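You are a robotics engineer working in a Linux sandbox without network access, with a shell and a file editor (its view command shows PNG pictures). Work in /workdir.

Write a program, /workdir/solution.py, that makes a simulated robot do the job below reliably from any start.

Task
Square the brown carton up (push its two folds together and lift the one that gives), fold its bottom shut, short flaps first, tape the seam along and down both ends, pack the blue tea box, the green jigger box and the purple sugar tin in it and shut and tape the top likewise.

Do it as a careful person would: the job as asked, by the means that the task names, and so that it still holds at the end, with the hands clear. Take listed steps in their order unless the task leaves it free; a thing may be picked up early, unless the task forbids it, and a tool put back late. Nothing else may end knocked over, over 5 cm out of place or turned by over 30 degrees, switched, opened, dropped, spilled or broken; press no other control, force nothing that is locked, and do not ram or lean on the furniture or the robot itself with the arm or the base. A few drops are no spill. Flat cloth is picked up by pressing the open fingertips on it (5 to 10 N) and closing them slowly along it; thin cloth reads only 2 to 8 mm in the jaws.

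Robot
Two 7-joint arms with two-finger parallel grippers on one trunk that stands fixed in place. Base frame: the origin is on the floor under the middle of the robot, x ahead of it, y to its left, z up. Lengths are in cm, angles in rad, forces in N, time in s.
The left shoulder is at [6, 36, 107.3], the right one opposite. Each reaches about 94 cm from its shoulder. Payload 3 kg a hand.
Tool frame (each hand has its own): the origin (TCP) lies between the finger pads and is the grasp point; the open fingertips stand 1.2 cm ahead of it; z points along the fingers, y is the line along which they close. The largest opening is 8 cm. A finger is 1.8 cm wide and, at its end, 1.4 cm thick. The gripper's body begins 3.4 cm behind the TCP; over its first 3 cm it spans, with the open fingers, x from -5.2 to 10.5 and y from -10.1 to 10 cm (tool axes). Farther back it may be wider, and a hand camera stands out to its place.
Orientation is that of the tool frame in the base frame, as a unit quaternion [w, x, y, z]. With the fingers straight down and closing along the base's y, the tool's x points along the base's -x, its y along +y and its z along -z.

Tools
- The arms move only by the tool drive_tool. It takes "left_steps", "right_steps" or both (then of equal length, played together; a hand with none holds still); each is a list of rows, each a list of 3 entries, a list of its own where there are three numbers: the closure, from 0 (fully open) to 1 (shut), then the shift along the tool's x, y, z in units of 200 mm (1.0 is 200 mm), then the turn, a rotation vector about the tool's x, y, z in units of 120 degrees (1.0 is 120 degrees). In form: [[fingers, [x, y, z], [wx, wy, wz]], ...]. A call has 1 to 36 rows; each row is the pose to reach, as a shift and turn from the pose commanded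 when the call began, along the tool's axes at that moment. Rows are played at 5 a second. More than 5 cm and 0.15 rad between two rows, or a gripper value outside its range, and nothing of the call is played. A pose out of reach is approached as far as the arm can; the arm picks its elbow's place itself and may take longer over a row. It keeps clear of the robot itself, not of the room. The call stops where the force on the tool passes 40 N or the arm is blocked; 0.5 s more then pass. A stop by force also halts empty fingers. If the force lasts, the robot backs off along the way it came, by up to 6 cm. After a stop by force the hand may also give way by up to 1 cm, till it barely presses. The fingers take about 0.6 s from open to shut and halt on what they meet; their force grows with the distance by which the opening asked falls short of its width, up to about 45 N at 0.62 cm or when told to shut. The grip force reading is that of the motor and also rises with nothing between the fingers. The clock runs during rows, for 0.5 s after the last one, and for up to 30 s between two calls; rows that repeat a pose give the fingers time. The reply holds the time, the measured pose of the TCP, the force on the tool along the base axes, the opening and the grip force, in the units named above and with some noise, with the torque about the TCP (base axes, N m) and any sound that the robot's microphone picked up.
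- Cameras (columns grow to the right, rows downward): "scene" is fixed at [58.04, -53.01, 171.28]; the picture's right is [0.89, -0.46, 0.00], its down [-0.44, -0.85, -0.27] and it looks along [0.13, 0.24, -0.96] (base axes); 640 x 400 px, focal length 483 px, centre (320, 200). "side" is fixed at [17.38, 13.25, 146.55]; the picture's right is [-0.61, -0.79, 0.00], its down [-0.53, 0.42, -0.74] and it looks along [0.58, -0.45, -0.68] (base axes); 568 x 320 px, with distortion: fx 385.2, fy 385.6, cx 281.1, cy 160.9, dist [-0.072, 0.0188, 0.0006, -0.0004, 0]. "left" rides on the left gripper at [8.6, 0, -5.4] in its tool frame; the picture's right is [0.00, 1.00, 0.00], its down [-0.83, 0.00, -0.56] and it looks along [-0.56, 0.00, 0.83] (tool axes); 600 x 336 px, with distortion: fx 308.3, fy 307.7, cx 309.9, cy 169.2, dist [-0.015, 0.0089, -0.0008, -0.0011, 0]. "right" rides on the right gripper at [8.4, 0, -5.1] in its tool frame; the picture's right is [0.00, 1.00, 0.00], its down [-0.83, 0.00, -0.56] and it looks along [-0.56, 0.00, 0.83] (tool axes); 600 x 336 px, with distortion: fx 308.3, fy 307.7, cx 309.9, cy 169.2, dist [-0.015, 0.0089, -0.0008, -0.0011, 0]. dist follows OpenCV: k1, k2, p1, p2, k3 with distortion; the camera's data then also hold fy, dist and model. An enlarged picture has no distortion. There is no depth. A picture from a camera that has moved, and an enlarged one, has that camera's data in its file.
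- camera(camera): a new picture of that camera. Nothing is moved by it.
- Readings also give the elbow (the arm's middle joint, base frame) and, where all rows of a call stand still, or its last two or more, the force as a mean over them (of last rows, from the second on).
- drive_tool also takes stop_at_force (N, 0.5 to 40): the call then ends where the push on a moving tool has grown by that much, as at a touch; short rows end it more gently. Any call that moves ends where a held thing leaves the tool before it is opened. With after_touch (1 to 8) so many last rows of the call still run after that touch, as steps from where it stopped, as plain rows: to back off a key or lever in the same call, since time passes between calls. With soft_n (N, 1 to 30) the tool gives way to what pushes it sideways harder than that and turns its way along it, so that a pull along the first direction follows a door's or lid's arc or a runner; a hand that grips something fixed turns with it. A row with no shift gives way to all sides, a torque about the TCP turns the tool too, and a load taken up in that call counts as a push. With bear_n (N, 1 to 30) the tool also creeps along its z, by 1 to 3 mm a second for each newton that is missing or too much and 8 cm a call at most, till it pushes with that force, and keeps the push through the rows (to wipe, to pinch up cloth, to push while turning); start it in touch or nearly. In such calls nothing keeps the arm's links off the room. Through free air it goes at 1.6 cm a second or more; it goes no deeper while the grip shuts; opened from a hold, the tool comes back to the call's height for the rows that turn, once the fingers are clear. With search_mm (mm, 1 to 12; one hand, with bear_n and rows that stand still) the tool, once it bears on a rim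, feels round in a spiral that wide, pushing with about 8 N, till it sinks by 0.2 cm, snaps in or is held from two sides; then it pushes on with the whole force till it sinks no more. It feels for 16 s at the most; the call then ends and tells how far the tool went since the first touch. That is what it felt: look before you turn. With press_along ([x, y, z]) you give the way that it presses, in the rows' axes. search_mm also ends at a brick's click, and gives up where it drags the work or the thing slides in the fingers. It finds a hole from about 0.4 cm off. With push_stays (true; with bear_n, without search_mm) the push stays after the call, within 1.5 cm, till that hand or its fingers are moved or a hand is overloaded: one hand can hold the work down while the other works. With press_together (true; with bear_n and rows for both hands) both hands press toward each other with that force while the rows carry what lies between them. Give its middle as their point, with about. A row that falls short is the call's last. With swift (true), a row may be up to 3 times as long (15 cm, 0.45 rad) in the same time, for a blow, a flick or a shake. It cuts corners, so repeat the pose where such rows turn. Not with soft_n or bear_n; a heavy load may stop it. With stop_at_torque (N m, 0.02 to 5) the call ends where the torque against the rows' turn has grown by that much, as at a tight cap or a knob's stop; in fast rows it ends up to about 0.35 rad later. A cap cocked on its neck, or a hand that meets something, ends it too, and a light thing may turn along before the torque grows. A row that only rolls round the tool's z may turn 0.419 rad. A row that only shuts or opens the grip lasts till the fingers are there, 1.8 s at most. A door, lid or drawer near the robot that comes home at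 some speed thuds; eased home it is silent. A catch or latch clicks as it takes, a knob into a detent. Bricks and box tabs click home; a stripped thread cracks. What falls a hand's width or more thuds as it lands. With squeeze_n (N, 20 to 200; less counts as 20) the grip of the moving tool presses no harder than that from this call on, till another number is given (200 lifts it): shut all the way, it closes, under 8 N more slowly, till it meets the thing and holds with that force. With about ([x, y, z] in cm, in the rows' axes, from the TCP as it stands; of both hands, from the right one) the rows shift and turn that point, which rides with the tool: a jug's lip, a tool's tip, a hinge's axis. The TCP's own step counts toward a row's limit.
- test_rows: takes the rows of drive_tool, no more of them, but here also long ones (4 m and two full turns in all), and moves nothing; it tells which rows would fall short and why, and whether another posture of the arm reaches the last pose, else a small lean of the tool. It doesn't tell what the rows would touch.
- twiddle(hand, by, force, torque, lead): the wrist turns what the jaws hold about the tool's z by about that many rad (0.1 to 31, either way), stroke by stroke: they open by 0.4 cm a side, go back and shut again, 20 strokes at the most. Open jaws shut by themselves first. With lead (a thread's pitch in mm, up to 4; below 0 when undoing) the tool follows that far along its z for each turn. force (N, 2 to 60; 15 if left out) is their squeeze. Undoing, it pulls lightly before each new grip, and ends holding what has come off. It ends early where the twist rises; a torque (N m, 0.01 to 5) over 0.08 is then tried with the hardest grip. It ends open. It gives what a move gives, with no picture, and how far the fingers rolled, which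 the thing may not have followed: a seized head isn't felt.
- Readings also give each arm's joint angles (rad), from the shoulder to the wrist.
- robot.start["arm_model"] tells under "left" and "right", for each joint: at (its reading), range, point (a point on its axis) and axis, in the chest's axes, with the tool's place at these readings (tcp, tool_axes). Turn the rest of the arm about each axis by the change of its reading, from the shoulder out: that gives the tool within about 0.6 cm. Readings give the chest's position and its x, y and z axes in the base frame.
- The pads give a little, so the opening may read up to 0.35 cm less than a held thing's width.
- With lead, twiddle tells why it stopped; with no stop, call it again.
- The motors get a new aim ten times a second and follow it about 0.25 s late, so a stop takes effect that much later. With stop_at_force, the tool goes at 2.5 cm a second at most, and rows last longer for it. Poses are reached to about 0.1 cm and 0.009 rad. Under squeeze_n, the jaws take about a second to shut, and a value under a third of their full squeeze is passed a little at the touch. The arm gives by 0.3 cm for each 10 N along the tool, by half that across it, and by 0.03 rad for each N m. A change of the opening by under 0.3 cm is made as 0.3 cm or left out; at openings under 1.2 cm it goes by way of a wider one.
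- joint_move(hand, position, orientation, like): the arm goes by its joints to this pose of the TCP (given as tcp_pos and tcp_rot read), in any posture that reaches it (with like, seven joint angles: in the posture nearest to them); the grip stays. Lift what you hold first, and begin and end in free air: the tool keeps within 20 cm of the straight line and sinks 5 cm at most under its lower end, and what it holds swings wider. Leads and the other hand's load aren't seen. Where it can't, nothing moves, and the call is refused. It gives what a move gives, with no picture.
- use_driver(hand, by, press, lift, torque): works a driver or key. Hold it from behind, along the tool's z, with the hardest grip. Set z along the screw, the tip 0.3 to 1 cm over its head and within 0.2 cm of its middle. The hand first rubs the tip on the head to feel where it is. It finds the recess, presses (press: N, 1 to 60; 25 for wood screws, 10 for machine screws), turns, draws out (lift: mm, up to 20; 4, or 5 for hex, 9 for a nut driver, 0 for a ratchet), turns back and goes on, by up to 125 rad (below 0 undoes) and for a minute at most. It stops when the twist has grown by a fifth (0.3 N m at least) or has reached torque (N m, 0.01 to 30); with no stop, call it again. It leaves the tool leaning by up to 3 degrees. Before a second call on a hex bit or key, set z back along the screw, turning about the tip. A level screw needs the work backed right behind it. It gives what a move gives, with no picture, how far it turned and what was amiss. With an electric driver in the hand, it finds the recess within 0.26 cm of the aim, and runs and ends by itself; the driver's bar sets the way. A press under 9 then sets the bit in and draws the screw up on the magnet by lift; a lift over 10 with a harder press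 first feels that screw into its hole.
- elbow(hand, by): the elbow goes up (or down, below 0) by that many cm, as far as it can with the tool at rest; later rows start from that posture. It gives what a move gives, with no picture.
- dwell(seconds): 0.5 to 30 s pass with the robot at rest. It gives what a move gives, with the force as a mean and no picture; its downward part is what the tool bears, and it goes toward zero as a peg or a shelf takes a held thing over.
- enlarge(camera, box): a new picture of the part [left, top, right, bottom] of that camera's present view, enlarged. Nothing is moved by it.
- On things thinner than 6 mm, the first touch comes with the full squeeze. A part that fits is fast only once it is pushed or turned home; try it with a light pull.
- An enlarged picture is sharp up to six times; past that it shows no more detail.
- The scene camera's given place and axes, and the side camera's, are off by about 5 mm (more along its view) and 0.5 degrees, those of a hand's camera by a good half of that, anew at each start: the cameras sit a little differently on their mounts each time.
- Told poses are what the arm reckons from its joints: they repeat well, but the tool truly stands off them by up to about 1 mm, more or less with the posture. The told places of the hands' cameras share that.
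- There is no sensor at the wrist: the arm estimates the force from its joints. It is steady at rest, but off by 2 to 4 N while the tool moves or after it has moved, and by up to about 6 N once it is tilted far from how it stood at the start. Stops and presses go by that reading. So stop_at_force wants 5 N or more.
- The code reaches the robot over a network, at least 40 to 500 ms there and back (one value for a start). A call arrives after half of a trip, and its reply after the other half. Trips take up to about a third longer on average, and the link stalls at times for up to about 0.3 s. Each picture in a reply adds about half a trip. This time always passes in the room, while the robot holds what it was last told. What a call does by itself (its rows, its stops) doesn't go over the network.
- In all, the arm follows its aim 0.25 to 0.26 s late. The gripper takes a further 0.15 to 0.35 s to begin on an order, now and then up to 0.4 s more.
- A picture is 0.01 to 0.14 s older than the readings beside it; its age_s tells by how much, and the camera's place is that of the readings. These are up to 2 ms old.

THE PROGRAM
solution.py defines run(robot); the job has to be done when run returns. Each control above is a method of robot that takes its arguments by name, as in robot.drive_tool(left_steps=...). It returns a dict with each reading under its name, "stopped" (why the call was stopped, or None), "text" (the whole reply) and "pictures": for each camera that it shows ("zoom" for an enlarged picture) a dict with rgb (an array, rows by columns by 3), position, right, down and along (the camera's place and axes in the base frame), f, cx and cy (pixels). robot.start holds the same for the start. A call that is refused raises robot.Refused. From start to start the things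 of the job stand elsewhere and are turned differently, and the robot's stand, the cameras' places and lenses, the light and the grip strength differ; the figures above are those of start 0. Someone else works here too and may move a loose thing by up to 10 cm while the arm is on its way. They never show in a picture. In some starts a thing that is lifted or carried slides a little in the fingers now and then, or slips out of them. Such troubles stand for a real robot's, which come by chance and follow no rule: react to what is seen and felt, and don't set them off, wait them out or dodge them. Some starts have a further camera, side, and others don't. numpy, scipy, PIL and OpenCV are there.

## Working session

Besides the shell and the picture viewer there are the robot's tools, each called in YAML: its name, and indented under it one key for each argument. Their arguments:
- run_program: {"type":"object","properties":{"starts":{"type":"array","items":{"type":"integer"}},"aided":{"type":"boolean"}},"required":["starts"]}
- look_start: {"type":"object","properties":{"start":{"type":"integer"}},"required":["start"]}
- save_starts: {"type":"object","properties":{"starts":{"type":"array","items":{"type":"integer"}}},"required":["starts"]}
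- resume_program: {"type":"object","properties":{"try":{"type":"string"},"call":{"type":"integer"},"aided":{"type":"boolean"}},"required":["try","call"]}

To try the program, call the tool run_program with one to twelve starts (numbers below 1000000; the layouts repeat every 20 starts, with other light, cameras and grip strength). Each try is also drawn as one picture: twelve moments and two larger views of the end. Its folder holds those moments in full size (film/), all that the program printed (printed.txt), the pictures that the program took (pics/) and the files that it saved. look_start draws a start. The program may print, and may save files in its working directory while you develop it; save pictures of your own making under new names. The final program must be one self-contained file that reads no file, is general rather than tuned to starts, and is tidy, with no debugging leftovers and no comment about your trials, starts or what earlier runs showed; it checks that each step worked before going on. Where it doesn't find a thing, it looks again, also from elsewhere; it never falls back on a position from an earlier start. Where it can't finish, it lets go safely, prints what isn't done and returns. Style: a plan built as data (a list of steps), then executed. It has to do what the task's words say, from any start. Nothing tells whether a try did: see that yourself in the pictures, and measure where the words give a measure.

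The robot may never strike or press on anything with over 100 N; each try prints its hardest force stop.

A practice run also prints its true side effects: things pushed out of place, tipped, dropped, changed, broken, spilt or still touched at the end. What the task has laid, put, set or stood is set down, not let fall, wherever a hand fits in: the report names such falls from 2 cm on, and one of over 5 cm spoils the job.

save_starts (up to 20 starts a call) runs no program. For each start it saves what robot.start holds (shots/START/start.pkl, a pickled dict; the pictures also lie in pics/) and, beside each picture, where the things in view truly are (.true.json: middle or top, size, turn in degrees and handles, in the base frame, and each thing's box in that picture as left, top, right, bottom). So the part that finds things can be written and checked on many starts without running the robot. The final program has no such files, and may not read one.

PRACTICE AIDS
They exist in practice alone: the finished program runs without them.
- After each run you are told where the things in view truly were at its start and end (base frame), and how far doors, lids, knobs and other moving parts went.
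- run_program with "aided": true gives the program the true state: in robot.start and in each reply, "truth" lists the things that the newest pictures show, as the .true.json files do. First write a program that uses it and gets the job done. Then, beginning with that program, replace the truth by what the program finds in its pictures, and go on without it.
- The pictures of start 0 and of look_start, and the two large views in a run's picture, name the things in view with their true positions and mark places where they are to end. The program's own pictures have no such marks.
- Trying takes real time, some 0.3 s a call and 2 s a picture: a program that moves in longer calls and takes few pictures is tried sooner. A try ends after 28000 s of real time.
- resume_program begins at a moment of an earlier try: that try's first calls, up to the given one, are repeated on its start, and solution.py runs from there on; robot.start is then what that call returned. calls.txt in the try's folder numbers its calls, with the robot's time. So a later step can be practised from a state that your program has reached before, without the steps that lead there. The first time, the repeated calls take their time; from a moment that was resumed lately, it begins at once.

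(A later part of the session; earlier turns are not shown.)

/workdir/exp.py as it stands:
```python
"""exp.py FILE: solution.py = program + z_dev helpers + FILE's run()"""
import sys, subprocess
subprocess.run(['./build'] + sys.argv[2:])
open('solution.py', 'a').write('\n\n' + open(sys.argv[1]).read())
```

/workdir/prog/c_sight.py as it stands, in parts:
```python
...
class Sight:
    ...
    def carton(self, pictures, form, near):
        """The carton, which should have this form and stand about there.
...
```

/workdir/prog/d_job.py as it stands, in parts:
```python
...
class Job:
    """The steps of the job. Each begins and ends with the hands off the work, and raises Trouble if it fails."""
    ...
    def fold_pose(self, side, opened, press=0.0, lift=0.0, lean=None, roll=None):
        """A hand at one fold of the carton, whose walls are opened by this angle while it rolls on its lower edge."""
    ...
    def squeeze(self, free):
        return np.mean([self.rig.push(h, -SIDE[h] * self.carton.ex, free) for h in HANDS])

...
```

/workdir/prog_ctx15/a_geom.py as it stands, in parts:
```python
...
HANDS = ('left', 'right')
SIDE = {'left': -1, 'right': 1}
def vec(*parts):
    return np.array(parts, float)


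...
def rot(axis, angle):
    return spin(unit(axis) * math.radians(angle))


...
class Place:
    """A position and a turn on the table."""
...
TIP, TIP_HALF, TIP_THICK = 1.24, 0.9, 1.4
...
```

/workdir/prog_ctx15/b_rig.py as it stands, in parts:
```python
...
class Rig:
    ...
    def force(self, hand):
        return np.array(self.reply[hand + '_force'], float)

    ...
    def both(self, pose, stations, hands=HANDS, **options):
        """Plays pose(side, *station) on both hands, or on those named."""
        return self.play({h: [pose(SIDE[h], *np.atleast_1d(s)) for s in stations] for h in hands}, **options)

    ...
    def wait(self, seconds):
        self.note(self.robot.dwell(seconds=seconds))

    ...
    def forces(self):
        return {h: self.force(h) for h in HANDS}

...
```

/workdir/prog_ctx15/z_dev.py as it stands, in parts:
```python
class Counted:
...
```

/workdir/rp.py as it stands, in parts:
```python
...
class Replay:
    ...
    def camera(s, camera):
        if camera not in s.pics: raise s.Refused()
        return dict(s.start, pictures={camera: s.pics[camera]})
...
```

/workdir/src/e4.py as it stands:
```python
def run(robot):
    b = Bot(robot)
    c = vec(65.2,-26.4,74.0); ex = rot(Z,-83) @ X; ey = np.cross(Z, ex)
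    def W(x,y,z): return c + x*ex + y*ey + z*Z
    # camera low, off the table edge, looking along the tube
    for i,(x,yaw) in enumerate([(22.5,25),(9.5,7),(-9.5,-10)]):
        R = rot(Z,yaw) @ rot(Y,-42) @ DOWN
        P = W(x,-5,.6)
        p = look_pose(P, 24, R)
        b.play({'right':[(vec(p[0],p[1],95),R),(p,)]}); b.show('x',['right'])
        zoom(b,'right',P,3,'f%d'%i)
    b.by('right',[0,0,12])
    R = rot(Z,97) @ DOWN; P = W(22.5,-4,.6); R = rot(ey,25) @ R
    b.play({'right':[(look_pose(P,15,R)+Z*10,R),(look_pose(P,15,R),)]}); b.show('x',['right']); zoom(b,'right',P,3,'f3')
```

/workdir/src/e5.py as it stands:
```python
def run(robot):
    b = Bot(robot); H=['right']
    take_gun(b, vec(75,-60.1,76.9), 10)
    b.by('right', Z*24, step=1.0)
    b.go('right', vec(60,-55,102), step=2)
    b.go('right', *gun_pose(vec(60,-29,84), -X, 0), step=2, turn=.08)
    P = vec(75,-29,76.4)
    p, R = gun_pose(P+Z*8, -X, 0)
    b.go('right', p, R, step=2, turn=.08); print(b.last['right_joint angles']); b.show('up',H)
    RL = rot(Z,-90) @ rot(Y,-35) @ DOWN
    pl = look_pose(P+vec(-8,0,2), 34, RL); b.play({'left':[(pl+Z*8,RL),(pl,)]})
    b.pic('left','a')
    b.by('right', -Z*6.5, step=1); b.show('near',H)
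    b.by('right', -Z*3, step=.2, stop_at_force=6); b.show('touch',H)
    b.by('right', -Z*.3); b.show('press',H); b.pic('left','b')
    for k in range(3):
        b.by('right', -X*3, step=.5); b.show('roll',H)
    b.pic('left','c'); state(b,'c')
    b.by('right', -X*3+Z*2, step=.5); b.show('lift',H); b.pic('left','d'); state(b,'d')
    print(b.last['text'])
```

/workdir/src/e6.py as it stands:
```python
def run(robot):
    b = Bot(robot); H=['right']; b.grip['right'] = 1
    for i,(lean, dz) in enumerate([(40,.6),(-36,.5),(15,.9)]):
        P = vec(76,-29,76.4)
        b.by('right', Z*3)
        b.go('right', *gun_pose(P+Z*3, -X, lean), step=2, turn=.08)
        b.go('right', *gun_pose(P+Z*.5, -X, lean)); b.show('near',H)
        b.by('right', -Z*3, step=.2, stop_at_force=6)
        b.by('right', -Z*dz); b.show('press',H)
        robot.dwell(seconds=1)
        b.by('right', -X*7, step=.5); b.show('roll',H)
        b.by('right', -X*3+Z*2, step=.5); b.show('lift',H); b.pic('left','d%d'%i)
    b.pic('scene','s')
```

```bash
cd /workdir && cat > ex/e3.py <<'E'
def run(robot):
    robot = Counted(robot, 152)
    job = Job(robot); rig = job.rig
    job.carton = Place(66.71, -13.55, -84.9)
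    rig.closure = {h: .35 for h in HANDS}
    def pose(side, a, press, ll=0, lr=0, lift=0):
        p, R = job.fold_pose(side, a, press, lift)
        tip = p + R @ vec(-TIP_HALF, 0, TIP - (0.27 if side < 0 else 0.65))
        R2 = rot(job.carton.ey, side * (ll if side < 0 else lr)) @ R
        return tip - R2 @ R.T @ (tip - p), R2
    def wall():
        T = {t['name']: t for t in robot.camera(camera='scene')['truth']}
        return [round(v['now'], 1) for n, v in T.items() if 'left wall' in n or 'right wall' in n]
    def tilt():
        return [round(math.degrees(math.asin(-rig.pose(h)[1][:, 2] @ job.carton.ex * SIDE[h])), 1) for h in HANDS]
    rig.both(pose, [(2, -1.3, 0, 0, 2), (2, -1.3, 0, 0, 1.5)], step=1.0)
    free = rig.forces()
    for F in FORCES:
        for a, ll, lr in WAYS:
            rig.both(pose, [(2, -1.3)], step=0.25)
            press = F * 0.04 - 0.1
            for _ in range(4):
                rig.both(pose, [(2, press)], step=0.25)
                lack = F - job.squeeze(free)
                if abs(lack) < 1: break
                press += min(0.6, 0.04 * lack)
            f0, t0 = job.squeeze(free), tilt()
            way = [(2 + (a - 2) * k, press, ll * k, lr * k) for k in np.linspace(0, 1, 7)]
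            rig.both(pose, way)
            w = wall()
            print('F', F, 'a', a, 'lean', ll, lr, 'press %.2f f %.0f->%.0f' % (press, f0, job.squeeze(free)), t0, tilt(), 'Fz', [round(rig.force(h)[2]) for h in HANDS], 'wall', w)
            if max(w) > 4.5: return
            rig.both(pose, way[::-1])
E
cp ex/e3.py ex/e3a.py; cat >> ex/e3a.py <<'E'
FORCES = (16, 22, 27, 32, 36)
WAYS = [(8, 0, 0), (8, 0, 8), (8, -6, 0), (8, -6, 16)]
E
python3 exp.py ex/e3a.py
```

```text
(no output)
```

resume_program:
  try: "089_start185"
  call: 152
  aided: true

```text
start 185: the program ran to its end; ended at 322 s after 65 calls; force stops 0; side effects: kit carton is still touched; kit carton right is still touched; kit carton back is still touched; kit carton left is still touched; picture: runs/090_start185/film.png
truly, at the start (base frame, cm): brown carton middle [72.1, -28.5, 74.2], turned -100.0 degrees; blue tea box middle [65.9, -5.7, 76.1], turned 112.0 degrees; brown carton inside top [67.7, -27.7, 80.8], turned -100.0 degrees; green jigger box middle [86.4, -13.2, 76.1], turned -57.0 degrees; purple sugar tin middle [80.1, -0.3, 76.0], turned 7.0 degrees; brown carton back bottom flap middle [61.6, -39.8, 75.0], turned to 0.0 degrees (shut 90.0, open 0.0); brown carton front bottom flap middle [63.8, -27.0, 74.2], turned to 0.0 degrees (shut 90.0, open 0.0); brown carton right bottom flap middle [61.5, -42.9, 74.4], turned to -0.0 degrees (shut 90.0, open 0.0); brown carton left bottom flap middle [64.7, -24.1, 74.8], turned to 0.0 degrees (shut 90.0, open 0.0); brown carton back wall middle [69.8, -41.3, 75.0], turned to 178.0 degrees (shut 90.0, open 0.0); brown carton right wall middle [69.3, -44.3, 74.4], turned to 2.0 degrees (shut 90.0,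 open 0.0); brown carton left wall middle [72.6, -25.5, 74.8], turned to 2.0 degrees (shut 90.0, open 0.0)
truly, at the end (base frame, cm): brown carton middle [67.4, -13.6, 74.2], turned -86.0 degrees; blue tea box middle [70.1, 24.6, 76.1], turned 90.0 degrees; brown carton inside top [62.9, -13.9, 80.8], turned -86.0 degrees; green jigger box middle [80.0, 24.6, 76.1], turned -90.0 degrees; purple sugar tin middle [60.0, 24.9, 76.0], turned 96.0 degrees; brown carton left wall middle [67.1, -10.5, 75.5], turned to 8.6 degrees (shut 90.0, open 0.0); brown carton right wall middle [68.6, -29.5, 75.1], turned to 8.6 degrees (shut 90.0, open 0.0); brown carton back wall middle [68.4, -26.4, 76.5], turned to 171.4 degrees (shut 90.0, open 0.0); brown carton left bottom flap middle [59.2, -11.1, 75.5], turned to 0.0 degrees (shut 90.0, open 0.0); brown carton right bottom flap middle [60.6, -30.1, 75.1], turned to 0.0 degrees (shut 90.0, open 0.0); brown carton left top flap middle [75.1, -9.8, 75.5], turned to 0.0 degrees (shut 90.0, open 0.0); brown carton right top flap middle [76.6, -28.8, 75.1], turned to -0.0 degrees (shut 90.0, open 0.0); brown carton back bottom flap middle [60.0, -27.0, 76.5], turned to 0.0 degrees (shut 90.0, open 0.0); brown carton front bottom flap middle [59.0, -14.2, 74.2], turned to 0.2 degrees (shut 90.0, open 0.0); brown carton front top flap middle [75.7, -12.9, 74.2], turned to 0.1 degrees (shut 90.0, open 0.0); brown carton back top flap middle [76.7, -25.7, 76.5], turned to 0.0 degrees (shut 90.0, open 0.0)
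truly, parts that move: brown carton back bottom flap turns from 90 (shut) to 0 (open) degrees: 0 at the start, 0 to 0 on the way, 0 at the end; brown carton front bottom flap turns from 90 (shut) to 0 (open) degrees: 0 at the start, 0 to 0.2 on the way, 0.2 at the end; brown carton right bottom flap turns from 90 (shut) to 0 (open) degrees: -0 at the start, -0 to -0 on the way, 0 at the end; brown carton left bottom flap turns from 90 (shut) to 0 (open) degrees: 0 at the start, 0 to 0 on the way, 0 at the end; brown carton back wall turns from 90 (shut) to 0 (open) degrees: 178 at the start, 171.4 to 178 on the way, 171.4 at the end; brown carton right wall turns from 90 (shut) to 0 (open) degrees: 2 at the start, 2 to 8.6 on the way, 8.6 at the end; brown carton left wall turns from 90 (shut) to 0 (open) degrees: 2 at the start, 2 to 8.6 on the way, 8.6 at the end; brown carton left top flap turns from 90 (shut) to 0 (open) degrees: 0 at the start, 0 to 0 on the way, 0 at the end
F 16 a 8 lean 0 0 press 0.82 f 16->16 [-0.7, -0.2] [-0.6, -0.2] Fz [2, -1] wall [2.0, 2.0]
F 16 a 8 lean 0 8 press 0.81 f 15->16 [-0.6, -0.6] [-0.7, 7.5] Fz [4, -2] wall [2.1, 2.1]
F 16 a 8 lean -6 0 press 0.85 f 16->16 [-0.7, -0.5] [-6.7, -0.6] Fz [3, 0] wall [2.0, 2.0]
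F 16 a 8 lean -6 16 press 0.78 f 16->16 [-0.8, -0.5] [-6.3, 15.3] Fz [2, -1] wall [2.0, 2.0]
F 22 a 8 lean 0 0 press 1.07 f 22->21 [-0.9, -0.5] [-0.9, -0.7] Fz [5, 0] wall [2.0, 2.0]
F 22 a 8 lean 0 8 press 1.09 f 22->21 [-0.9, -0.5] [-0.7, 7.5] Fz [4, 0] wall [2.0, 2.0]
F 22 a 8 lean -6 0 press 1.14 f 22->21 [-0.9, -0.7] [-7.1, -0.7] Fz [5, -1] wall [2.0, 2.0]
F 22 a 8 lean -6 16 press 1.14 f 23->23 [-0.9, -0.7] [-6.9, 15.5] Fz [6, 0] wall [2.0, 2.0]
F 27 a 8 lean 0 0 press 1.40 f 28->26 [-1.1, -0.8] [-1.1, -0.8] Fz [5, 1] wall [8.6, 8.6]
```

```bash
cd /workdir && python3 - <<'E'
s=open('ex/e3.py').read()
s=s.replace("""            if max(w) > 4.5: return
""","""            if max(w) > 4.5: return
            rig.wait(3); w = wall(); print('   waited', w, '%.0f' % job.squeeze(free))
            if max(w) > 4.5: return
""")
open('ex/e3a.py','w').write(s+"FORCES = (27, 30, 33, 36)\nWAYS = [(8, 0, 0)]\n")
E
python3 exp.py ex/e3a.py
```

```text
(no output)
```

resume_program:
  try: "089_start185"
  call: 152
  aided: true

```text
start 185: the program ran to its end; ended at 233 s after 7 calls; force stops 0; side effects: kit carton is still touched; kit carton right is still touched; kit carton back is still touched; kit carton left is still touched; picture: runs/091_start185/film.png
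truly, at the start (base frame, cm): brown carton middle [72.1, -28.5, 74.2], turned -100.0 degrees; blue tea box middle [65.9, -5.7, 76.1], turned 112.0 degrees; brown carton inside top [67.7, -27.7, 80.8], turned -100.0 degrees; green jigger box middle [86.4, -13.2, 76.1], turned -57.0 degrees; purple sugar tin middle [80.1, -0.3, 76.0], turned 7.0 degrees; brown carton back bottom flap middle [61.6, -39.8, 75.0], turned to 0.0 degrees (shut 90.0, open 0.0); brown carton front bottom flap middle [63.8, -27.0, 74.2], turned to 0.0 degrees (shut 90.0, open 0.0); brown carton right bottom flap middle [61.5, -42.9, 74.4], turned to -0.0 degrees (shut 90.0, open 0.0); brown carton left bottom flap middle [64.7, -24.1, 74.8], turned to 0.0 degrees (shut 90.0, open 0.0); brown carton back wall middle [69.8, -41.3, 75.0], turned to 178.0 degrees (shut 90.0, open 0.0); brown carton right wall middle [69.3, -44.3, 74.4], turned to 2.0 degrees (shut 90.0, open 0.0); brown carton left wall middle [72.6, -25.5, 74.8], turned to 2.0 degrees (shut 90.0, open 0.0)
truly, at the end (base frame, cm): brown carton middle [67.2, -13.6, 74.2], turned -85.0 degrees; blue tea box middle [70.1, 24.6, 76.1], turned 90.0 degrees; brown carton inside top [62.7, -13.9, 80.8], turned -85.0 degrees; green jigger box middle [80.0, 24.6, 76.1], turned -90.0 degrees; purple sugar tin middle [60.0, 24.9, 76.0], turned 96.0 degrees; brown carton left wall middle [66.9, -10.5, 75.6], turned to 8.8 degrees (shut 90.0, open 0.0); brown carton right wall middle [68.4, -29.5, 75.2], turned to 8.8 degrees (shut 90.0, open 0.0); brown carton back wall middle [68.2, -26.4, 76.5], turned to 171.2 degrees (shut 90.0, open 0.0); brown carton left bottom flap middle [59.0, -11.1, 75.6], turned to 0.0 degrees (shut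 90.0, open 0.0); brown carton right bottom flap middle [60.5, -30.1, 75.2], turned to -0.0 degrees (shut 90.0, open 0.0); brown carton left top flap middle [74.9, -9.8, 75.6], turned to 0.0 degrees (shut 90.0, open 0.0); brown carton right top flap middle [76.4, -28.8, 75.2], turned to -0.0 degrees (shut 90.0, open 0.0); brown carton back bottom flap middle [59.8, -27.0, 76.5], turned to 0.0 degrees (shut 90.0, open 0.0); brown carton front bottom flap middle [58.8, -14.2, 74.2], turned to 0.1 degrees (shut 90.0, open 0.0); brown carton front top flap middle [75.5, -12.9, 74.2], turned to 0.1 degrees (shut 90.0, open 0.0); brown carton back top flap middle [76.5, -25.7, 76.5], turned to 0.0 degrees (shut 90.0, open 0.0)
truly, parts that move: brown carton back bottom flap turns from 90 (shut) to 0 (open) degrees: 0 at the start, 0 to 0 on the way, 0 at the end; brown carton front bottom flap turns from 90 (shut) to 0 (open) degrees: 0 at the start, 0 to 0.1 on the way, 0.1 at the end; brown carton right bottom flap turns from 90 (shut) to 0 (open) degrees: -0 at the start, -0 to -0 on the way, -0 at the end; brown carton left bottom flap turns from 90 (shut) to 0 (open) degrees: 0 at the start, 0 to 0 on the way, 0 at the end; brown carton back wall turns from 90 (shut) to 0 (open) degrees: 178 at the start, 171.2 to 178 on the way, 171.2 at the end; brown carton right wall turns from 90 (shut) to 0 (open) degrees: 2 at the start, 2 to 8.8 on the way, 8.8 at the end; brown carton left wall turns from 90 (shut) to 0 (open) degrees: 2 at the start, 2 to 8.8 on the way, 8.8 at the end; brown carton right top flap turns from 90 (shut) to 0 (open) degrees: -0 at the start, -0 to -0 on the way, -0 at the end
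F 27 a 8 lean 0 0 press 1.41 f 28->27 [-1.1, -0.4] [-1.1, -0.6] Fz [6, 1] wall [8.8, 8.8]
```

```bash
cd /workdir && python3 - <<'E'
s=open('ex/e3.py').read()
i=s.index("    for F in FORCES:")
s=s[:i]+'''    for F, kind in TRIALS:
        rig.both(pose, [(2, -1.3)], step=0.25)
        press = 1.0
        for _ in range(4):
            rig.both(pose, [(2, press)], step=0.25)
            lack = F - job.squeeze(free)
            if abs(lack) < 1: break
            press += min(0.6, 0.04 * lack)
        f0 = job.squeeze(free)
        if kind == 'real':
            way = [(a, np.interp(a, (6, 15, 30), (press, 0.9, 0.3))) for a in (*range(3, 13), *range(14, 17, 2))]
        else:
            way = [(a, press) for a in range(3, kind + 1)]
        rig.both(pose, way)
        w = wall()
        print('F', F, kind, 'press %.2f f %.0f->%.0f' % (press, f0, job.squeeze(free)), tilt(), 'Fz', [round(rig.force(h)[2]) for h in HANDS], 'wall', w, end=' ')
        rig.both(pose, way[::-1] + [(2, 0.3), (2, -1.3)])
        print('after', wall())
'''
open('ex/e4.py','w').write(s)
open('ex/e3a.py','w').write(s+"TRIALS = [(33, 'real'), (33, 5), (33, 6), (27, 'real'), (33, 7), (33, 8), (33, 'real'), (22, 8), (22, 12)]\n")
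E
python3 exp.py ex/e3a.py
```

```text
(no output)
```

resume_program:
  try: "089_start185"
  call: 152
  aided: true

```text
start 185: the program ran to its end; ended at 322 s after 73 calls; force stops 0; side effects: none; picture: runs/092_start185/film.png
truly, at the start (base frame, cm): brown carton middle [72.1, -28.5, 74.2], turned -100.0 degrees; blue tea box middle [65.9, -5.7, 76.1], turned 112.0 degrees; brown carton inside top [67.7, -27.7, 80.8], turned -100.0 degrees; green jigger box middle [86.4, -13.2, 76.1], turned -57.0 degrees; purple sugar tin middle [80.1, -0.3, 76.0], turned 7.0 degrees; brown carton back bottom flap middle [61.6, -39.8, 75.0], turned to 0.0 degrees (shut 90.0, open 0.0); brown carton front bottom flap middle [63.8, -27.0, 74.2], turned to 0.0 degrees (shut 90.0, open 0.0); brown carton right bottom flap middle [61.5, -42.9, 74.4], turned to -0.0 degrees (shut 90.0, open 0.0); brown carton left bottom flap middle [64.7, -24.1, 74.8], turned to 0.0 degrees (shut 90.0, open 0.0); brown carton back wall middle [69.8, -41.3, 75.0], turned to 178.0 degrees (shut 90.0, open 0.0); brown carton right wall middle [69.3, -44.3, 74.4], turned to 2.0 degrees (shut 90.0, open 0.0); brown carton left wall middle [72.6, -25.5, 74.8], turned to 2.0 degrees (shut 90.0, open 0.0)
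truly, at the end (base frame, cm): brown carton middle [67.2, -13.5, 74.2], turned -85.0 degrees; blue tea box middle [70.1, 24.6, 76.1], turned 90.0 degrees; brown carton inside top [62.8, -13.9, 80.8], turned -85.0 degrees; green jigger box middle [80.0, 24.6, 76.1], turned -90.0 degrees; purple sugar tin middle [60.0, 24.9, 76.0], turned 96.0 degrees; brown carton left wall middle [66.9, -10.4, 75.2], turned to 5.8 degrees (shut 90.0, open 0.0); brown carton right wall middle [68.6, -29.4, 74.8], turned to 5.8 degrees (shut 90.0, open 0.0); brown carton left bottom flap middle [59.0, -11.1, 75.2], turned to 0.0 degrees (shut 90.0, open 0.0); brown carton right bottom flap middle [60.7, -30.1, 74.8], turned to -0.0 degrees (shut 90.0, open 0.0); brown carton back wall middle [68.4, -26.3, 75.9], turned to 174.2 degrees (shut 90.0, open 0.0); brown carton left top flap middle [74.9, -9.7, 75.2], turned to 0.0 degrees (shut 90.0, open 0.0); brown carton right top flap middle [76.6, -28.7, 74.8], turned to -0.0 degrees (shut 90.0, open 0.0); brown carton front bottom flap middle [58.9, -14.2, 74.2], turned to 0.1 degrees (shut 90.0, open 0.0); brown carton back bottom flap middle [60.0, -27.1, 75.9], turned to 0.0 degrees (shut 90.0, open 0.0); brown carton front top flap middle [75.6, -12.7, 74.2], turned to 0.1 degrees (shut 90.0, open 0.0); brown carton back top flap middle [76.7, -25.6, 75.9], turned to 0.0 degrees (shut 90.0, open 0.0)
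truly, parts that move: brown carton back bottom flap turns from 90 (shut) to 0 (open) degrees: 0 at the start, 0 to 0 on the way, 0 at the end; brown carton front bottom flap turns from 90 (shut) to 0 (open) degrees: 0 at the start, 0 to 0.1 on the way, 0.1 at the end; brown carton right bottom flap turns from 90 (shut) to 0 (open) degrees: -0 at the start, -0 to -0 on the way, -0 at the end; brown carton left bottom flap turns from 90 (shut) to 0 (open) degrees: 0 at the start, 0 to 0 on the way, 0 at the end; brown carton back wall turns from 90 (shut) to 0 (open) degrees: 178 at the start, 161.1 to 178 on the way, 174.2 at the end; brown carton right wall turns from 90 (shut) to 0 (open) degrees: 2 at the start, 2 to 18.9 on the way, 5.8 at the end; brown carton left wall turns from 90 (shut) to 0 (open) degrees: 2 at the start, 2 to 18.9 on the way, 5.8 at the end; brown carton right top flap turns from 90 (shut) to 0 (open) degrees: -0 at the start, -0 to -0 on the way, -0 at the end
F 33 real press 1.71 f 33->15 [-0.7, -0.4] Fz [0, 0] wall [16.6, 16.6] after [3.8, 3.8]
F 33 5 press 1.68 f 32->32 [-1.2, -0.6] Fz [6, 1] wall [7.9, 7.9] after [3.9, 3.9]
F 33 6 press 1.74 f 33->31 [-1.2, -0.6] Fz [5, 3] wall [9.0, 9.0] after [3.8, 3.8]
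F 27 real press 1.44 f 27->14 [-0.7, -0.3] Fz [-2, -1] wall [17.9, 17.9] after [4.2, 4.2]
F 33 7 press 1.68 f 34->32 [-1.2, -0.5] Fz [8, 2] wall [10.4, 10.3] after [4.5, 4.5]
F 33 8 press 1.65 f 32->31 [-1.1, -0.5] Fz [6, 2] wall [11.9, 11.9] after [4.7, 4.7]
F 33 real press 1.78 f 34->13 [-0.7, -0.2] Fz [-1, 0] wall [18.9, 18.9] after [5.1, 5.1]
F 22 8 press 1.08 f 22->20 [-0.7, -0.2] Fz [4, 0] wall [12.0, 12.0] after [5.4, 5.4]
F 22 12 press 1.11 f 22->18 [-0.7, -0.3] Fz [5, -1] wall [16.6, 16.6] after [5.8, 5.8]
```

```bash
cd /workdir && cat > sq.py <<'E'
import json,glob,sys,numpy as np
from scipy.spatial.transform import Rotation
for pre in sys.argv[1:]:
  for d in sorted(glob.glob('runs/%s*'%pre)):
    L=[json.loads(l) for l in open(d+'/log.txt')]
    idx=[i for i,j in enumerate(L) if ('square_up' in j['where'] or not j['where']) and len(j['hands'])==2 and j['right_tcp_pos'][2]<75.9 and L[min(i+1,len(L)-1)]['right_tcp_pos'][2]>76 and abs(j['left_force'][1])>20]
    for i in idx[:3]:
        j=L[i]; k=i
        while abs(L[k]['left_force'][1])>8: k-=1
        def tilt(j,h):
            w,x,y,z=j[h+'_tcp_rot']; R=Rotation.from_quat([x,y,z,w]).as_matrix(); return np.degrees([R[2,0],R[2,1]])
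        n=L[i+1]
        print(d[5:], j['n'], 'z0 %.2f %.2f'%(L[k]['left_tcp_pos'][2],L[k]['right_tcp_pos'][2]), 'Fz0 %2.0f %2.0f'%(L[k]['left_force'][2]-L[k-1]['left_force'][2],L[k]['right_force'][2]-L[k-1]['right_force'][2]),
          'z %.2f %.2f'%(j['left_tcp_pos'][2],j['right_tcp_pos'][2]),'F %.0f Fz %2.0f %2.0f'%(j['left_force'][1],j['left_force'][2],j['right_force'][2]), 'tilt %4.1f %4.1f | %4.1f %4.1f'%(*tilt(j,'left'),*tilt(j,'right')), 'next F %.0f'%n['left_force'][1], 'then %.0f'%L[min(i+3,len(L)-1)]['left_force'][1])
E
python3 sq.py 089 092 088 | cut -c1-150
```

```text
089_start180 140 z0 75.37 75.38 Fz0 -1  2 z 75.35 75.55 F 34 Fz  8  0 tilt  1.2 -0.0 |  0.9 -0.0 next F 9 then 4
089_start182 110 z0 75.34 75.39 Fz0 -1 -0 z 75.34 75.45 F 32 Fz  7  1 tilt  1.1 -0.0 |  0.7  0.1 next F 6 then 4
089_start185 157 z0 75.24 75.37 Fz0  0  3 z 75.23 75.35 F 31 Fz  6  2 tilt  1.1 -0.1 |  0.5  0.0 next F 10 then 26
089_start185 178 z0 75.19 75.35 Fz0  0  0 z 75.23 75.35 F 33 Fz  8  2 tilt  1.1 -0.1 |  0.4 -0.1 next F 12 then 26
089_start185 199 z0 75.26 75.35 Fz0 -1  1 z 75.23 75.37 F 30 Fz  6  2 tilt  1.3 -0.1 |  0.4 -0.1 next F 13 then 25
089_start186 108 z0 75.27 75.42 Fz0  1  0 z 75.22 75.44 F 30 Fz  8  2 tilt  1.1 -0.0 |  0.7 -0.0 next F 11 then 24
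089_start186 129 z0 75.21 75.36 Fz0  1 -0 z 75.20 75.47 F 31 Fz  7 -0 tilt  1.2 -0.0 |  0.8  0.0 next F 5 then 3
089_start187 105 z0 75.29 75.31 Fz0 -0  1 z 75.35 75.48 F 32 Fz 10  0 tilt  1.2 -0.4 |  0.7 -0.1 next F 8 then 5
089_start191 135 z0 75.28 75.37 Fz0 -0  0 z 75.27 75.47 F 33 Fz  7  1 tilt  1.0  0.0 |  0.9 -0.0 next F 8 then 4
089_start192 105 z0 75.27 75.43 Fz0  0 -0 z 75.26 75.52 F 33 Fz  7 -0 tilt  1.2 -0.0 |  0.8 -0.1 next F 8 then 4
089_start193 105 z0 75.44 75.29 Fz0 -1  1 z 75.44 75.38 F 28 Fz  8  1 tilt  1.0 -0.4 |  0.8  0.2 next F 8 then 2
089_start195 137 z0 75.36 75.49 Fz0  2  1 z 75.29 75.52 F 33 Fz  4  3 tilt  1.1 -0.2 |  0.9 -0.0 next F 7 then 3
089_start197 113 z0 75.31 75.36 Fz0  1 -1 z 75.32 75.50 F 31 Fz  6  0 tilt  1.1 -0.2 |  0.6 -0.1 next F 6 then 2
089_start198 91 z0 75.31 75.39 Fz0  0  0 z 75.24 75.45 F 33 Fz  9  0 tilt  1.1 -0.0 |  1.0 -0.1 next F 9 then 6
089_start199 135 z0 75.43 75.40 Fz0 -0  0 z 75.42 75.47 F 31 Fz  7  2 tilt  0.7 -0.4 |  0.8 -0.0 next F 6 then 4
092_start185 157 z0 75.32 75.37 Fz0  0  1 z 75.35 75.49 F 33 Fz  8  1 tilt  1.3 -0.3 |  0.6  0.1 next F 15 then -0
092_start185 165 z0 75.33 75.38 Fz0  0  0 z 75.34 75.52 F 32 Fz  6  1 tilt  1.1 -0.1 |  0.5  0.0 next F 32 then -1
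092_start185 173 z0 75.36 75.40 Fz0  0  0 z 75.32 75.55 F 33 Fz  6  3 tilt  1.3 -0.1 |  0.6 -0.1 next F 31 then -1
088_start161 143 z0 75.45 75.42 Fz0  1  2 z 75.47 75.55 F 32 Fz  7 -2 tilt  1.1 -0.5 |  0.7 -0.2 next F 8 then 5
088_start162 119 z0 75.30 75.45 Fz0  0  0 z 75.25 75.61 F 35 Fz  7  0 tilt  1.1 -0.0 |  1.1 -0.0 next F 7 then 6
088_start163 104 z0 75.31 75.31 Fz0  2 -2 z 75.24 75.41 F 33 Fz  6  0 tilt  1.0 -0.1 |  0.8 -0.1 next F 7 then 5
088_start164 103 z0 75.39 75.33 Fz0  0  0 z 75.43 75.56 F 32 Fz  8  0 tilt  1.0 -0.4 |  0.9 -0.0 next F 7 then 5
088_start167 104 z0 75.30 75.44 Fz0  1  0 z 75.27 75.52 F 31 Fz  6 -1 tilt  1.0 -0.1 |  0.7 -0.2 next F 7 then 2
088_start168 122 z0 75.36 75.45 Fz0 -0 -0 z 75.31 75.57 F 33 Fz  6 -0 tilt  1.0 -0.3 |  0.8  0.0 next F 6 then 4
088_start169 107 z0 75.34 75.34 Fz0 -1 -0 z 75.28 75.51 F 32 Fz  7  1 tilt  1.1 -0.3 |  0.9  0.1 next F 7 then 4
088_start170 112 z0 75.33 75.41 Fz0 -1 -0 z 75.24 75.45 F 34 Fz  6  2 tilt  1.2 -0.0 |  0.6  0.1 next F 10 then 5
088_start172 107 z0 75.46 75.43 Fz0  0  0 z 75.44 75.58 F 32 Fz  8 -2 tilt  1.1 -0.1 |  0.8  0.0 next F 7 then 4
088_start173 105 z0 75.32 75.33 Fz0 -0  1 z 75.29 75.49 F 32 Fz  8  0 tilt  1.2  0.1 |  1.0 -0.1 next F 8 then 4
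088_start174 149 z0 75.27 75.39 Fz0  1 -0 z 75.26 75.45 F 32 Fz  9  0 tilt  1.0  0.0 |  0.7 -0.0 next F 8 then 5
088_start176 122 z0 75.24 75.39 Fz0  0  1 z 75.20 75.51 F 32 Fz  9  1 tilt  1.2 -0.0 |  0.9  0.1 next F 9 then 4
```

```bash
cd /workdir && python3 - <<'E'
s=open('ex/e3.py').read()
i=s.index("    for F in FORCES:")
s=s[:i]+'''    for F in FORCES:
        for a, ll, lr, zl, zr in WAYS:
            def P(side, a, press): return pose(side, a, press, ll, lr, zl if side < 0 else zr)
            rig.both(P, [(2, -1.3)], step=0.25)
            press = F * 0.052 - 0.05
            rig.both(P, [(2, press)], step=0.25)
            f0 = job.squeeze(free)
            way = [(k, press) for k in range(3, a + 1)]
            rig.both(P, way)
            w = wall()
            print('F%d' % F, a, ll, lr, zl, zr, 'f %.0f->%.0f' % (f0, job.squeeze(free)), w[0], end='; ')
            if max(w) > 3.5: return
            rig.both(P, way[::-1] + [(2, press), (2, -0.3), (2, -1.3)], step=0.5)
'''
open('ex/e5.py','w').write(s)
open('ex/e3a.py','w').write(s+"FORCES = (10, 14, 18, 22, 26)\nWAYS = [(8, 0, 0, 0, .2), (8, 0, 0, 0, .4), (8, 0, 0, .2, 0), (8, 8, 0, .2, 0), (8, 0, -8, 0, 0), (8, 8, -8, .2, 0)]\n")
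E
python3 exp.py ex/e3a.py
```

```text
(no output)
```

resume_program:
  try: "089_start185"
  call: 152
  aided: true

```text
start 185: the program ran to its end; ended at 435 s after 125 calls; force stops 0; side effects: kit carton is still touched; kit carton right is still touched; kit carton back is still touched; kit carton left is still touched; picture: runs/093_start185/film.png
truly, at the start (base frame, cm): brown carton middle [72.1, -28.5, 74.2], turned -100.0 degrees; blue tea box middle [65.9, -5.7, 76.1], turned 112.0 degrees; brown carton inside top [67.7, -27.7, 80.8], turned -100.0 degrees; green jigger box middle [86.4, -13.2, 76.1], turned -57.0 degrees; purple sugar tin middle [80.1, -0.3, 76.0], turned 7.0 degrees; brown carton back bottom flap middle [61.6, -39.8, 75.0], turned to 0.0 degrees (shut 90.0, open 0.0); brown carton front bottom flap middle [63.8, -27.0, 74.2], turned to 0.0 degrees (shut 90.0, open 0.0); brown carton right bottom flap middle [61.5, -42.9, 74.4], turned to -0.0 degrees (shut 90.0, open 0.0); brown carton left bottom flap middle [64.7, -24.1, 74.8], turned to 0.0 degrees (shut 90.0, open 0.0); brown carton back wall middle [69.8, -41.3, 75.0], turned to 178.0 degrees (shut 90.0, open 0.0); brown carton right wall middle [69.3, -44.3, 74.4], turned to 2.0 degrees (shut 90.0, open 0.0); brown carton left wall middle [72.6, -25.5, 74.8], turned to 2.0 degrees (shut 90.0, open 0.0)
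truly, at the end (base frame, cm): brown carton middle [67.1, -13.6, 74.2], turned -85.0 degrees; blue tea box middle [70.1, 24.6, 76.1], turned 90.0 degrees; brown carton inside top [62.6, -13.9, 80.8], turned -85.0 degrees; green jigger box middle [80.0, 24.6, 76.1], turned -90.0 degrees; purple sugar tin middle [60.0, 24.9, 76.0], turned 96.0 degrees; brown carton left wall middle [66.8, -10.5, 75.5], turned to 8.6 degrees (shut 90.0, open 0.0); brown carton right wall middle [68.4, -29.5, 75.2], turned to 8.6 degrees (shut 90.0, open 0.0); brown carton back wall middle [68.2, -26.4, 76.5], turned to 171.4 degrees (shut 90.0, open 0.0); brown carton left bottom flap middle [58.9, -11.1, 75.5], turned to 0.0 degrees (shut 90.0, open 0.0); brown carton right bottom flap middle [60.5, -30.1, 75.2], turned to -0.0 degrees (shut 90.0, open 0.0); brown carton left top flap middle [74.8, -9.8, 75.5], turned to 0.0 degrees (shut 90.0, open 0.0); brown carton right top flap middle [76.4, -28.8, 75.2], turned to -0.0 degrees (shut 90.0, open 0.0); brown carton back bottom flap middle [59.8, -27.1, 76.5], turned to 0.0 degrees (shut 90.0, open 0.0); brown carton front bottom flap middle [58.7, -14.3, 74.2], turned to 0.1 degrees (shut 90.0, open 0.0); brown carton front top flap middle [75.4, -12.8, 74.2], turned to 0.1 degrees (shut 90.0, open 0.0); brown carton back top flap middle [76.5, -25.7, 76.5], turned to 0.0 degrees (shut 90.0, open 0.0)
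truly, parts that move: brown carton back bottom flap turns from 90 (shut) to 0 (open) degrees: 0 at the start, 0 to 0 on the way, 0 at the end; brown carton front bottom flap turns from 90 (shut) to 0 (open) degrees: 0 at the start, 0 to 0.1 on the way, 0.1 at the end; brown carton right bottom flap turns from 90 (shut) to 0 (open) degrees: -0 at the start, -0 to -0 on the way, -0 at the end; brown carton left bottom flap turns from 90 (shut) to 0 (open) degrees: 0 at the start, 0 to 0 on the way, 0 at the end; brown carton back wall turns from 90 (shut) to 0 (open) degrees: 178 at the start, 171.4 to 178 on the way, 171.4 at the end; brown carton right wall turns from 90 (shut) to 0 (open) degrees: 2 at the start, 2 to 8.6 on the way, 8.6 at the end; brown carton left wall turns from 90 (shut) to 0 (open) degrees: 2 at the start, 2 to 8.6 on the way, 8.6 at the end; brown carton right top flap turns from 90 (shut) to 0 (open) degrees: -0 at the start, -0 to -0 on the way, -0 at the end
F10 8 0 0 0 0.2 f 9->9 2.0; F10 8 0 0 0 0.4 f 8->9 2.0; F10 8 0 0 0.2 0 f 9->10 2.0; F10 8 8 0 0.2 0 f 10->9 2.0; F10 8 0 -8 0 0 f 9->8 2.0; F10 8 8 -8 0.2 0 f 10->9 2.0; F14 8 0 0 0 0.2 f 12->13 2.0; F14 8 0 0 0 0.4 f 12->12 2.0; F14 8 0 0 0.2 0 f 13->13 2.1; F14 8 8 0 0.2 0 f 13->13 2.0; F14 8 0 -8 0 0 f 13->12 2.0; F14 8 8 -8 0.2 0 f 13->13 2.1; F18 8 0 0 0 0.2 f 18->18 2.0; F18 8 0 0 0 0.4 f 16->17 2.0; F18 8 0 0 0.2 0 f 17->18 2.0; F18 8 8 0 0.2 0 f 18->18 2.0; F18 8 0 -8 0 0 f 19->18 2.0; F18 8 8 -8 0.2 0 f 18->17 2.1; F22 8 0 0 0 0.2 f 22->22 2.0; F22 8 0 0 0 0.4 f 21->21 2.0; F22 8 0 0 0.2 0 f 21->21 2.1; F22 8 8 0 0.2 0 f 22->23 2.0; F22 8 0 -8 0 0 f 22->22 2.0; F22 8 8 -8 0.2 0 f 21->22 2.0; F26 8 0 0 0 0.2 f 26->25 8.6;
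```

```bash
cd /workdir
python3 - <<'E'
s=open('ex/e3.py').read()
i=s.index("    for F in FORCES:")
s=s[:i]+'''    for F, zl, zr, drag in TRIALS:
        def P(side, a, press, down=0): return pose(side, a, press, 0, 0, zl - down if side < 0 else zr)
        rig.both(P, [(2, -1.3)], step=0.25)
        press = F * 0.052 - 0.05
        rig.both(P, [(2, press)], step=0.25)
        rig.both(P, [(2, press, drag)], step=0.25)
        f0 = job.squeeze(free)
        way = [(k, press, drag) for k in range(3, 9)]
        rig.both(P, way)
        w = wall()
        print('F%d' % F, zl, zr, drag, 'f %.0f->%.0f' % (f0, job.squeeze(free)), 'Fz %.0f z %.2f' % (rig.force('left')[2], rig.pose('left')[0][2]), w[0], end='; ')
        if max(w) > 3.5: return
        rig.both(P, way[::-1] + [(2, press), (2, -0.3), (2, -1.3)], step=0.5)
'''
open('ex/e6.py','w').write(s)
open('ex/e3a.py','w').write(s+"TRIALS = [(27, -.2, -.15, 0), (32, -.2, -.15, 0), (14, .3, 0, .3), (18, .3, 0, .3), (22, .3, 0, .3), (27, 0, -.15, 0)]\n")
E
python3 exp.py ex/e3a.py
```

```text
(no output)
```

resume_program:
  try: "089_start185"
  call: 152
  aided: true

```text
start 185: the program ran to its end; ended at 272 s after 30 calls; force stops 0; side effects: kit carton is still touched; kit carton right is still touched; kit carton left is still touched; picture: runs/094_start185/film.png
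truly, at the start (base frame, cm): brown carton middle [72.1, -28.5, 74.2], turned -100.0 degrees; blue tea box middle [65.9, -5.7, 76.1], turned 112.0 degrees; brown carton inside top [67.7, -27.7, 80.8], turned -100.0 degrees; green jigger box middle [86.4, -13.2, 76.1], turned -57.0 degrees; purple sugar tin middle [80.1, -0.3, 76.0], turned 7.0 degrees; brown carton back bottom flap middle [61.6, -39.8, 75.0], turned to 0.0 degrees (shut 90.0, open 0.0); brown carton front bottom flap middle [63.8, -27.0, 74.2], turned to 0.0 degrees (shut 90.0, open 0.0); brown carton right bottom flap middle [61.5, -42.9, 74.4], turned to -0.0 degrees (shut 90.0, open 0.0); brown carton left bottom flap middle [64.7, -24.1, 74.8], turned to 0.0 degrees (shut 90.0, open 0.0); brown carton back wall middle [69.8, -41.3, 75.0], turned to 178.0 degrees (shut 90.0, open 0.0); brown carton right wall middle [69.3, -44.3, 74.4], turned to 2.0 degrees (shut 90.0, open 0.0); brown carton left wall middle [72.6, -25.5, 74.8], turned to 2.0 degrees (shut 90.0, open 0.0)
truly, at the end (base frame, cm): brown carton middle [67.0, -13.6, 74.2], turned -85.0 degrees; blue tea box middle [70.1, 24.6, 76.1], turned 90.0 degrees; brown carton inside top [62.6, -13.9, 80.8], turned -85.0 degrees; green jigger box middle [80.0, 24.6, 76.1], turned -90.0 degrees; purple sugar tin middle [60.0, 24.9, 76.0], turned 96.0 degrees; brown carton left wall middle [66.8, -10.5, 75.5], turned to 8.7 degrees (shut 90.0, open 0.0); brown carton right wall middle [68.3, -29.5, 75.2], turned to 8.7 degrees (shut 90.0, open 0.0); brown carton back wall middle [68.1, -26.4, 76.5], turned to 171.3 degrees (shut 90.0, open 0.0); brown carton left bottom flap middle [58.8, -11.1, 75.5], turned to 0.0 degrees (shut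 90.0, open 0.0); brown carton right bottom flap middle [60.4, -30.1, 75.2], turned to -0.0 degrees (shut 90.0, open 0.0); brown carton left top flap middle [74.8, -9.8, 75.5], turned to 0.0 degrees (shut 90.0, open 0.0); brown carton right top flap middle [76.3, -28.8, 75.2], turned to -0.0 degrees (shut 90.0, open 0.0); brown carton back bottom flap middle [59.7, -27.0, 76.5], turned to 0.0 degrees (shut 90.0, open 0.0); brown carton front bottom flap middle [58.7, -14.2, 74.2], turned to 0.1 degrees (shut 90.0, open 0.0); brown carton front top flap middle [75.4, -12.9, 74.2], turned to 0.1 degrees (shut 90.0, open 0.0); brown carton back top flap middle [76.4, -25.7, 76.5], turned to 0.0 degrees (shut 90.0, open 0.0)
truly, parts that move: brown carton back bottom flap turns from 90 (shut) to 0 (open) degrees: 0 at the start, 0 to 0 on the way, 0 at the end; brown carton front bottom flap turns from 90 (shut) to 0 (open) degrees: 0 at the start, 0 to 0.1 on the way, 0.1 at the end; brown carton right bottom flap turns from 90 (shut) to 0 (open) degrees: -0 at the start, -0 to -0 on the way, -0 at the end; brown carton left bottom flap turns from 90 (shut) to 0 (open) degrees: 0 at the start, 0 to 0 on the way, 0 at the end; brown carton back wall turns from 90 (shut) to 0 (open) degrees: 178 at the start, 171.3 to 178 on the way, 171.3 at the end; brown carton right wall turns from 90 (shut) to 0 (open) degrees: 2 at the start, 2 to 8.7 on the way, 8.7 at the end; brown carton left wall turns from 90 (shut) to 0 (open) degrees: 2 at the start, 2 to 8.7 on the way, 8.7 at the end; brown carton right top flap turns from 90 (shut) to 0 (open) degrees: -0 at the start, -0 to -0 on the way, -0 at the end
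F27 -0.2 -0.15 0 f 27->27 Fz 10 z 75.24 2.0; F32 -0.2 -0.15 0 f 32->32 Fz 11 z 75.23 2.0; F14 0.3 0 0.3 f 13->13 Fz 6 z 75.53 2.1; F18 0.3 0 0.3 f 18->18 Fz 8 z 75.57 2.0; F22 0.3 0 0.3 f 21->21 Fz 9 z 75.53 8.7;
```

```bash
cd /workdir && python3 - <<'E'
import json,glob,numpy as np
REST={'left':np.array([46,30,106.]),'right':np.array([44,-46,106.])}
for d in sorted(glob.glob('runs/089*'))[:6]:
    L=[json.loads(l) for l in open(d+'/log.txt')]
    for h in REST:
        out=[];stops=0
        for j in L:
            stops+=bool(j['stopped'])
            e=np.array(j[h+'_tcp_pos'])-REST[h]
            if h in j['hands'] and j['where'][-1:]==['travel'] and np.linalg.norm(e)<1.5: out.append((stops,e))
        idx=np.linspace(0,len(out)-1,5).astype(int)
        print(d[-3:],h[0],' | '.join('%2d: %+.2f %+.2f %+.2f'%(out[i][0],*out[i][1]) for i in idx))
# jump of the idle hand at a stop
J=[]
for d in sorted(glob.glob('runs/089*')):
    L=[json.loads(l) for l in open(d+'/log.txt')]
    for a,b,c in zip(L,L[1:],L[2:]):
        if b['stopped'] and len(b['hands'])==1 and c['hands']==b['hands']:
            h='left' if b['hands']==['right'] else 'right'
            J.append(np.r_[np.array(b[h+'_tcp_pos'])-a[h+'_tcp_pos'],np.array(c[h+'_tcp_pos'])-b[h+'_tcp_pos']])
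J=np.array(J);print(len(J),np.median(J,0).round(3),np.median(np.abs(J),0).round(3))
E
```

```text
180 l  0: +0.00 +0.03 -0.03 |  4: -0.01 -0.05 -0.11 |  4: -0.09 -0.07 -0.16 |  4: -0.12 -0.05 -0.21 |  5: -0.08 +0.10 -0.13
180 r  0: +0.01 +0.04 +0.00 |  3: +0.16 -0.10 +0.00 |  4: +0.14 -0.04 -0.05 |  4: +0.14 -0.02 -0.08 |  5: +0.13 -0.04 -0.12
182 l  0: +0.02 +0.01 -0.02 |  4: -0.05 -0.06 -0.09 |  4: -0.04 -0.09 -0.15 |  4: -0.12 -0.07 -0.14 |  6: -0.31 +0.18 -0.17
182 r  0: -0.02 +0.01 +0.01 |  3: -0.10 -0.04 -0.05 |  4: -0.01 -0.04 -0.17 |  4: -0.09 -0.02 -0.13 |  6: -0.15 +0.02 -0.03
185 l  0: -0.07 +0.03 -0.03 |  3: -0.05 -0.13 +0.02 |  5: -0.04 -0.27 +0.07 |  5: -0.05 -0.21 -0.01 |  5: +0.03 -0.24 +0.07
185 r  0: +0.02 -0.01 -0.02 |  5: +0.16 -0.18 -0.16 |  5: +0.21 -0.16 -0.17 |  5: +0.10 -0.18 -0.13 |  5: +0.17 -0.16 -0.17
186 l  0: +0.01 +0.02 -0.03 |  3: -0.14 +0.06 -0.13 |  3: -0.14 -0.03 -0.14 |  3: -0.14 +0.01 -0.17 |  5: +0.09 +0.01 +0.04
186 r  0: +0.01 -0.02 -0.08 |  3: -0.01 +0.14 -0.05 |  3: +0.04 +0.08 -0.07 |  3: +0.03 +0.14 -0.12 |  5: +0.09 +0.09 -0.07
187 l  0: -0.01 +0.01 -0.02 |  3: -0.01 +0.03 +0.01 |  3: +0.05 -0.12 +0.02 |  3: -0.06 -0.06 +0.00 |  4: +0.11 +0.12 -0.04
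187 r  0: +0.01 +0.01 -0.07 |  3: +0.07 +0.02 -0.06 |  3: -0.05 +0.09 -0.02 |  3: +0.02 +0.06 -0.03 |  4: -0.01 -0.01 +0.02
191 l  0: +0.02 -0.02 -0.01 |  3: -0.11 -0.13 -0.09 |  3: -0.12 -0.15 -0.07 |  6: -0.24 +0.09 -0.16 |  8: -0.03 +0.08 -0.04
191 r  0: +0.06 -0.01 -0.06 |  3: +0.02 +0.02 -0.04 |  3: -0.03 +0.05 -0.09 |  8: -0.03 +0.02 +0.03 | 10: -0.01 -0.05 -0.07
67 [0.01 0.   0.   0.   0.   0.  ] [0.01 0.01 0.   0.   0.   0.  ]
```

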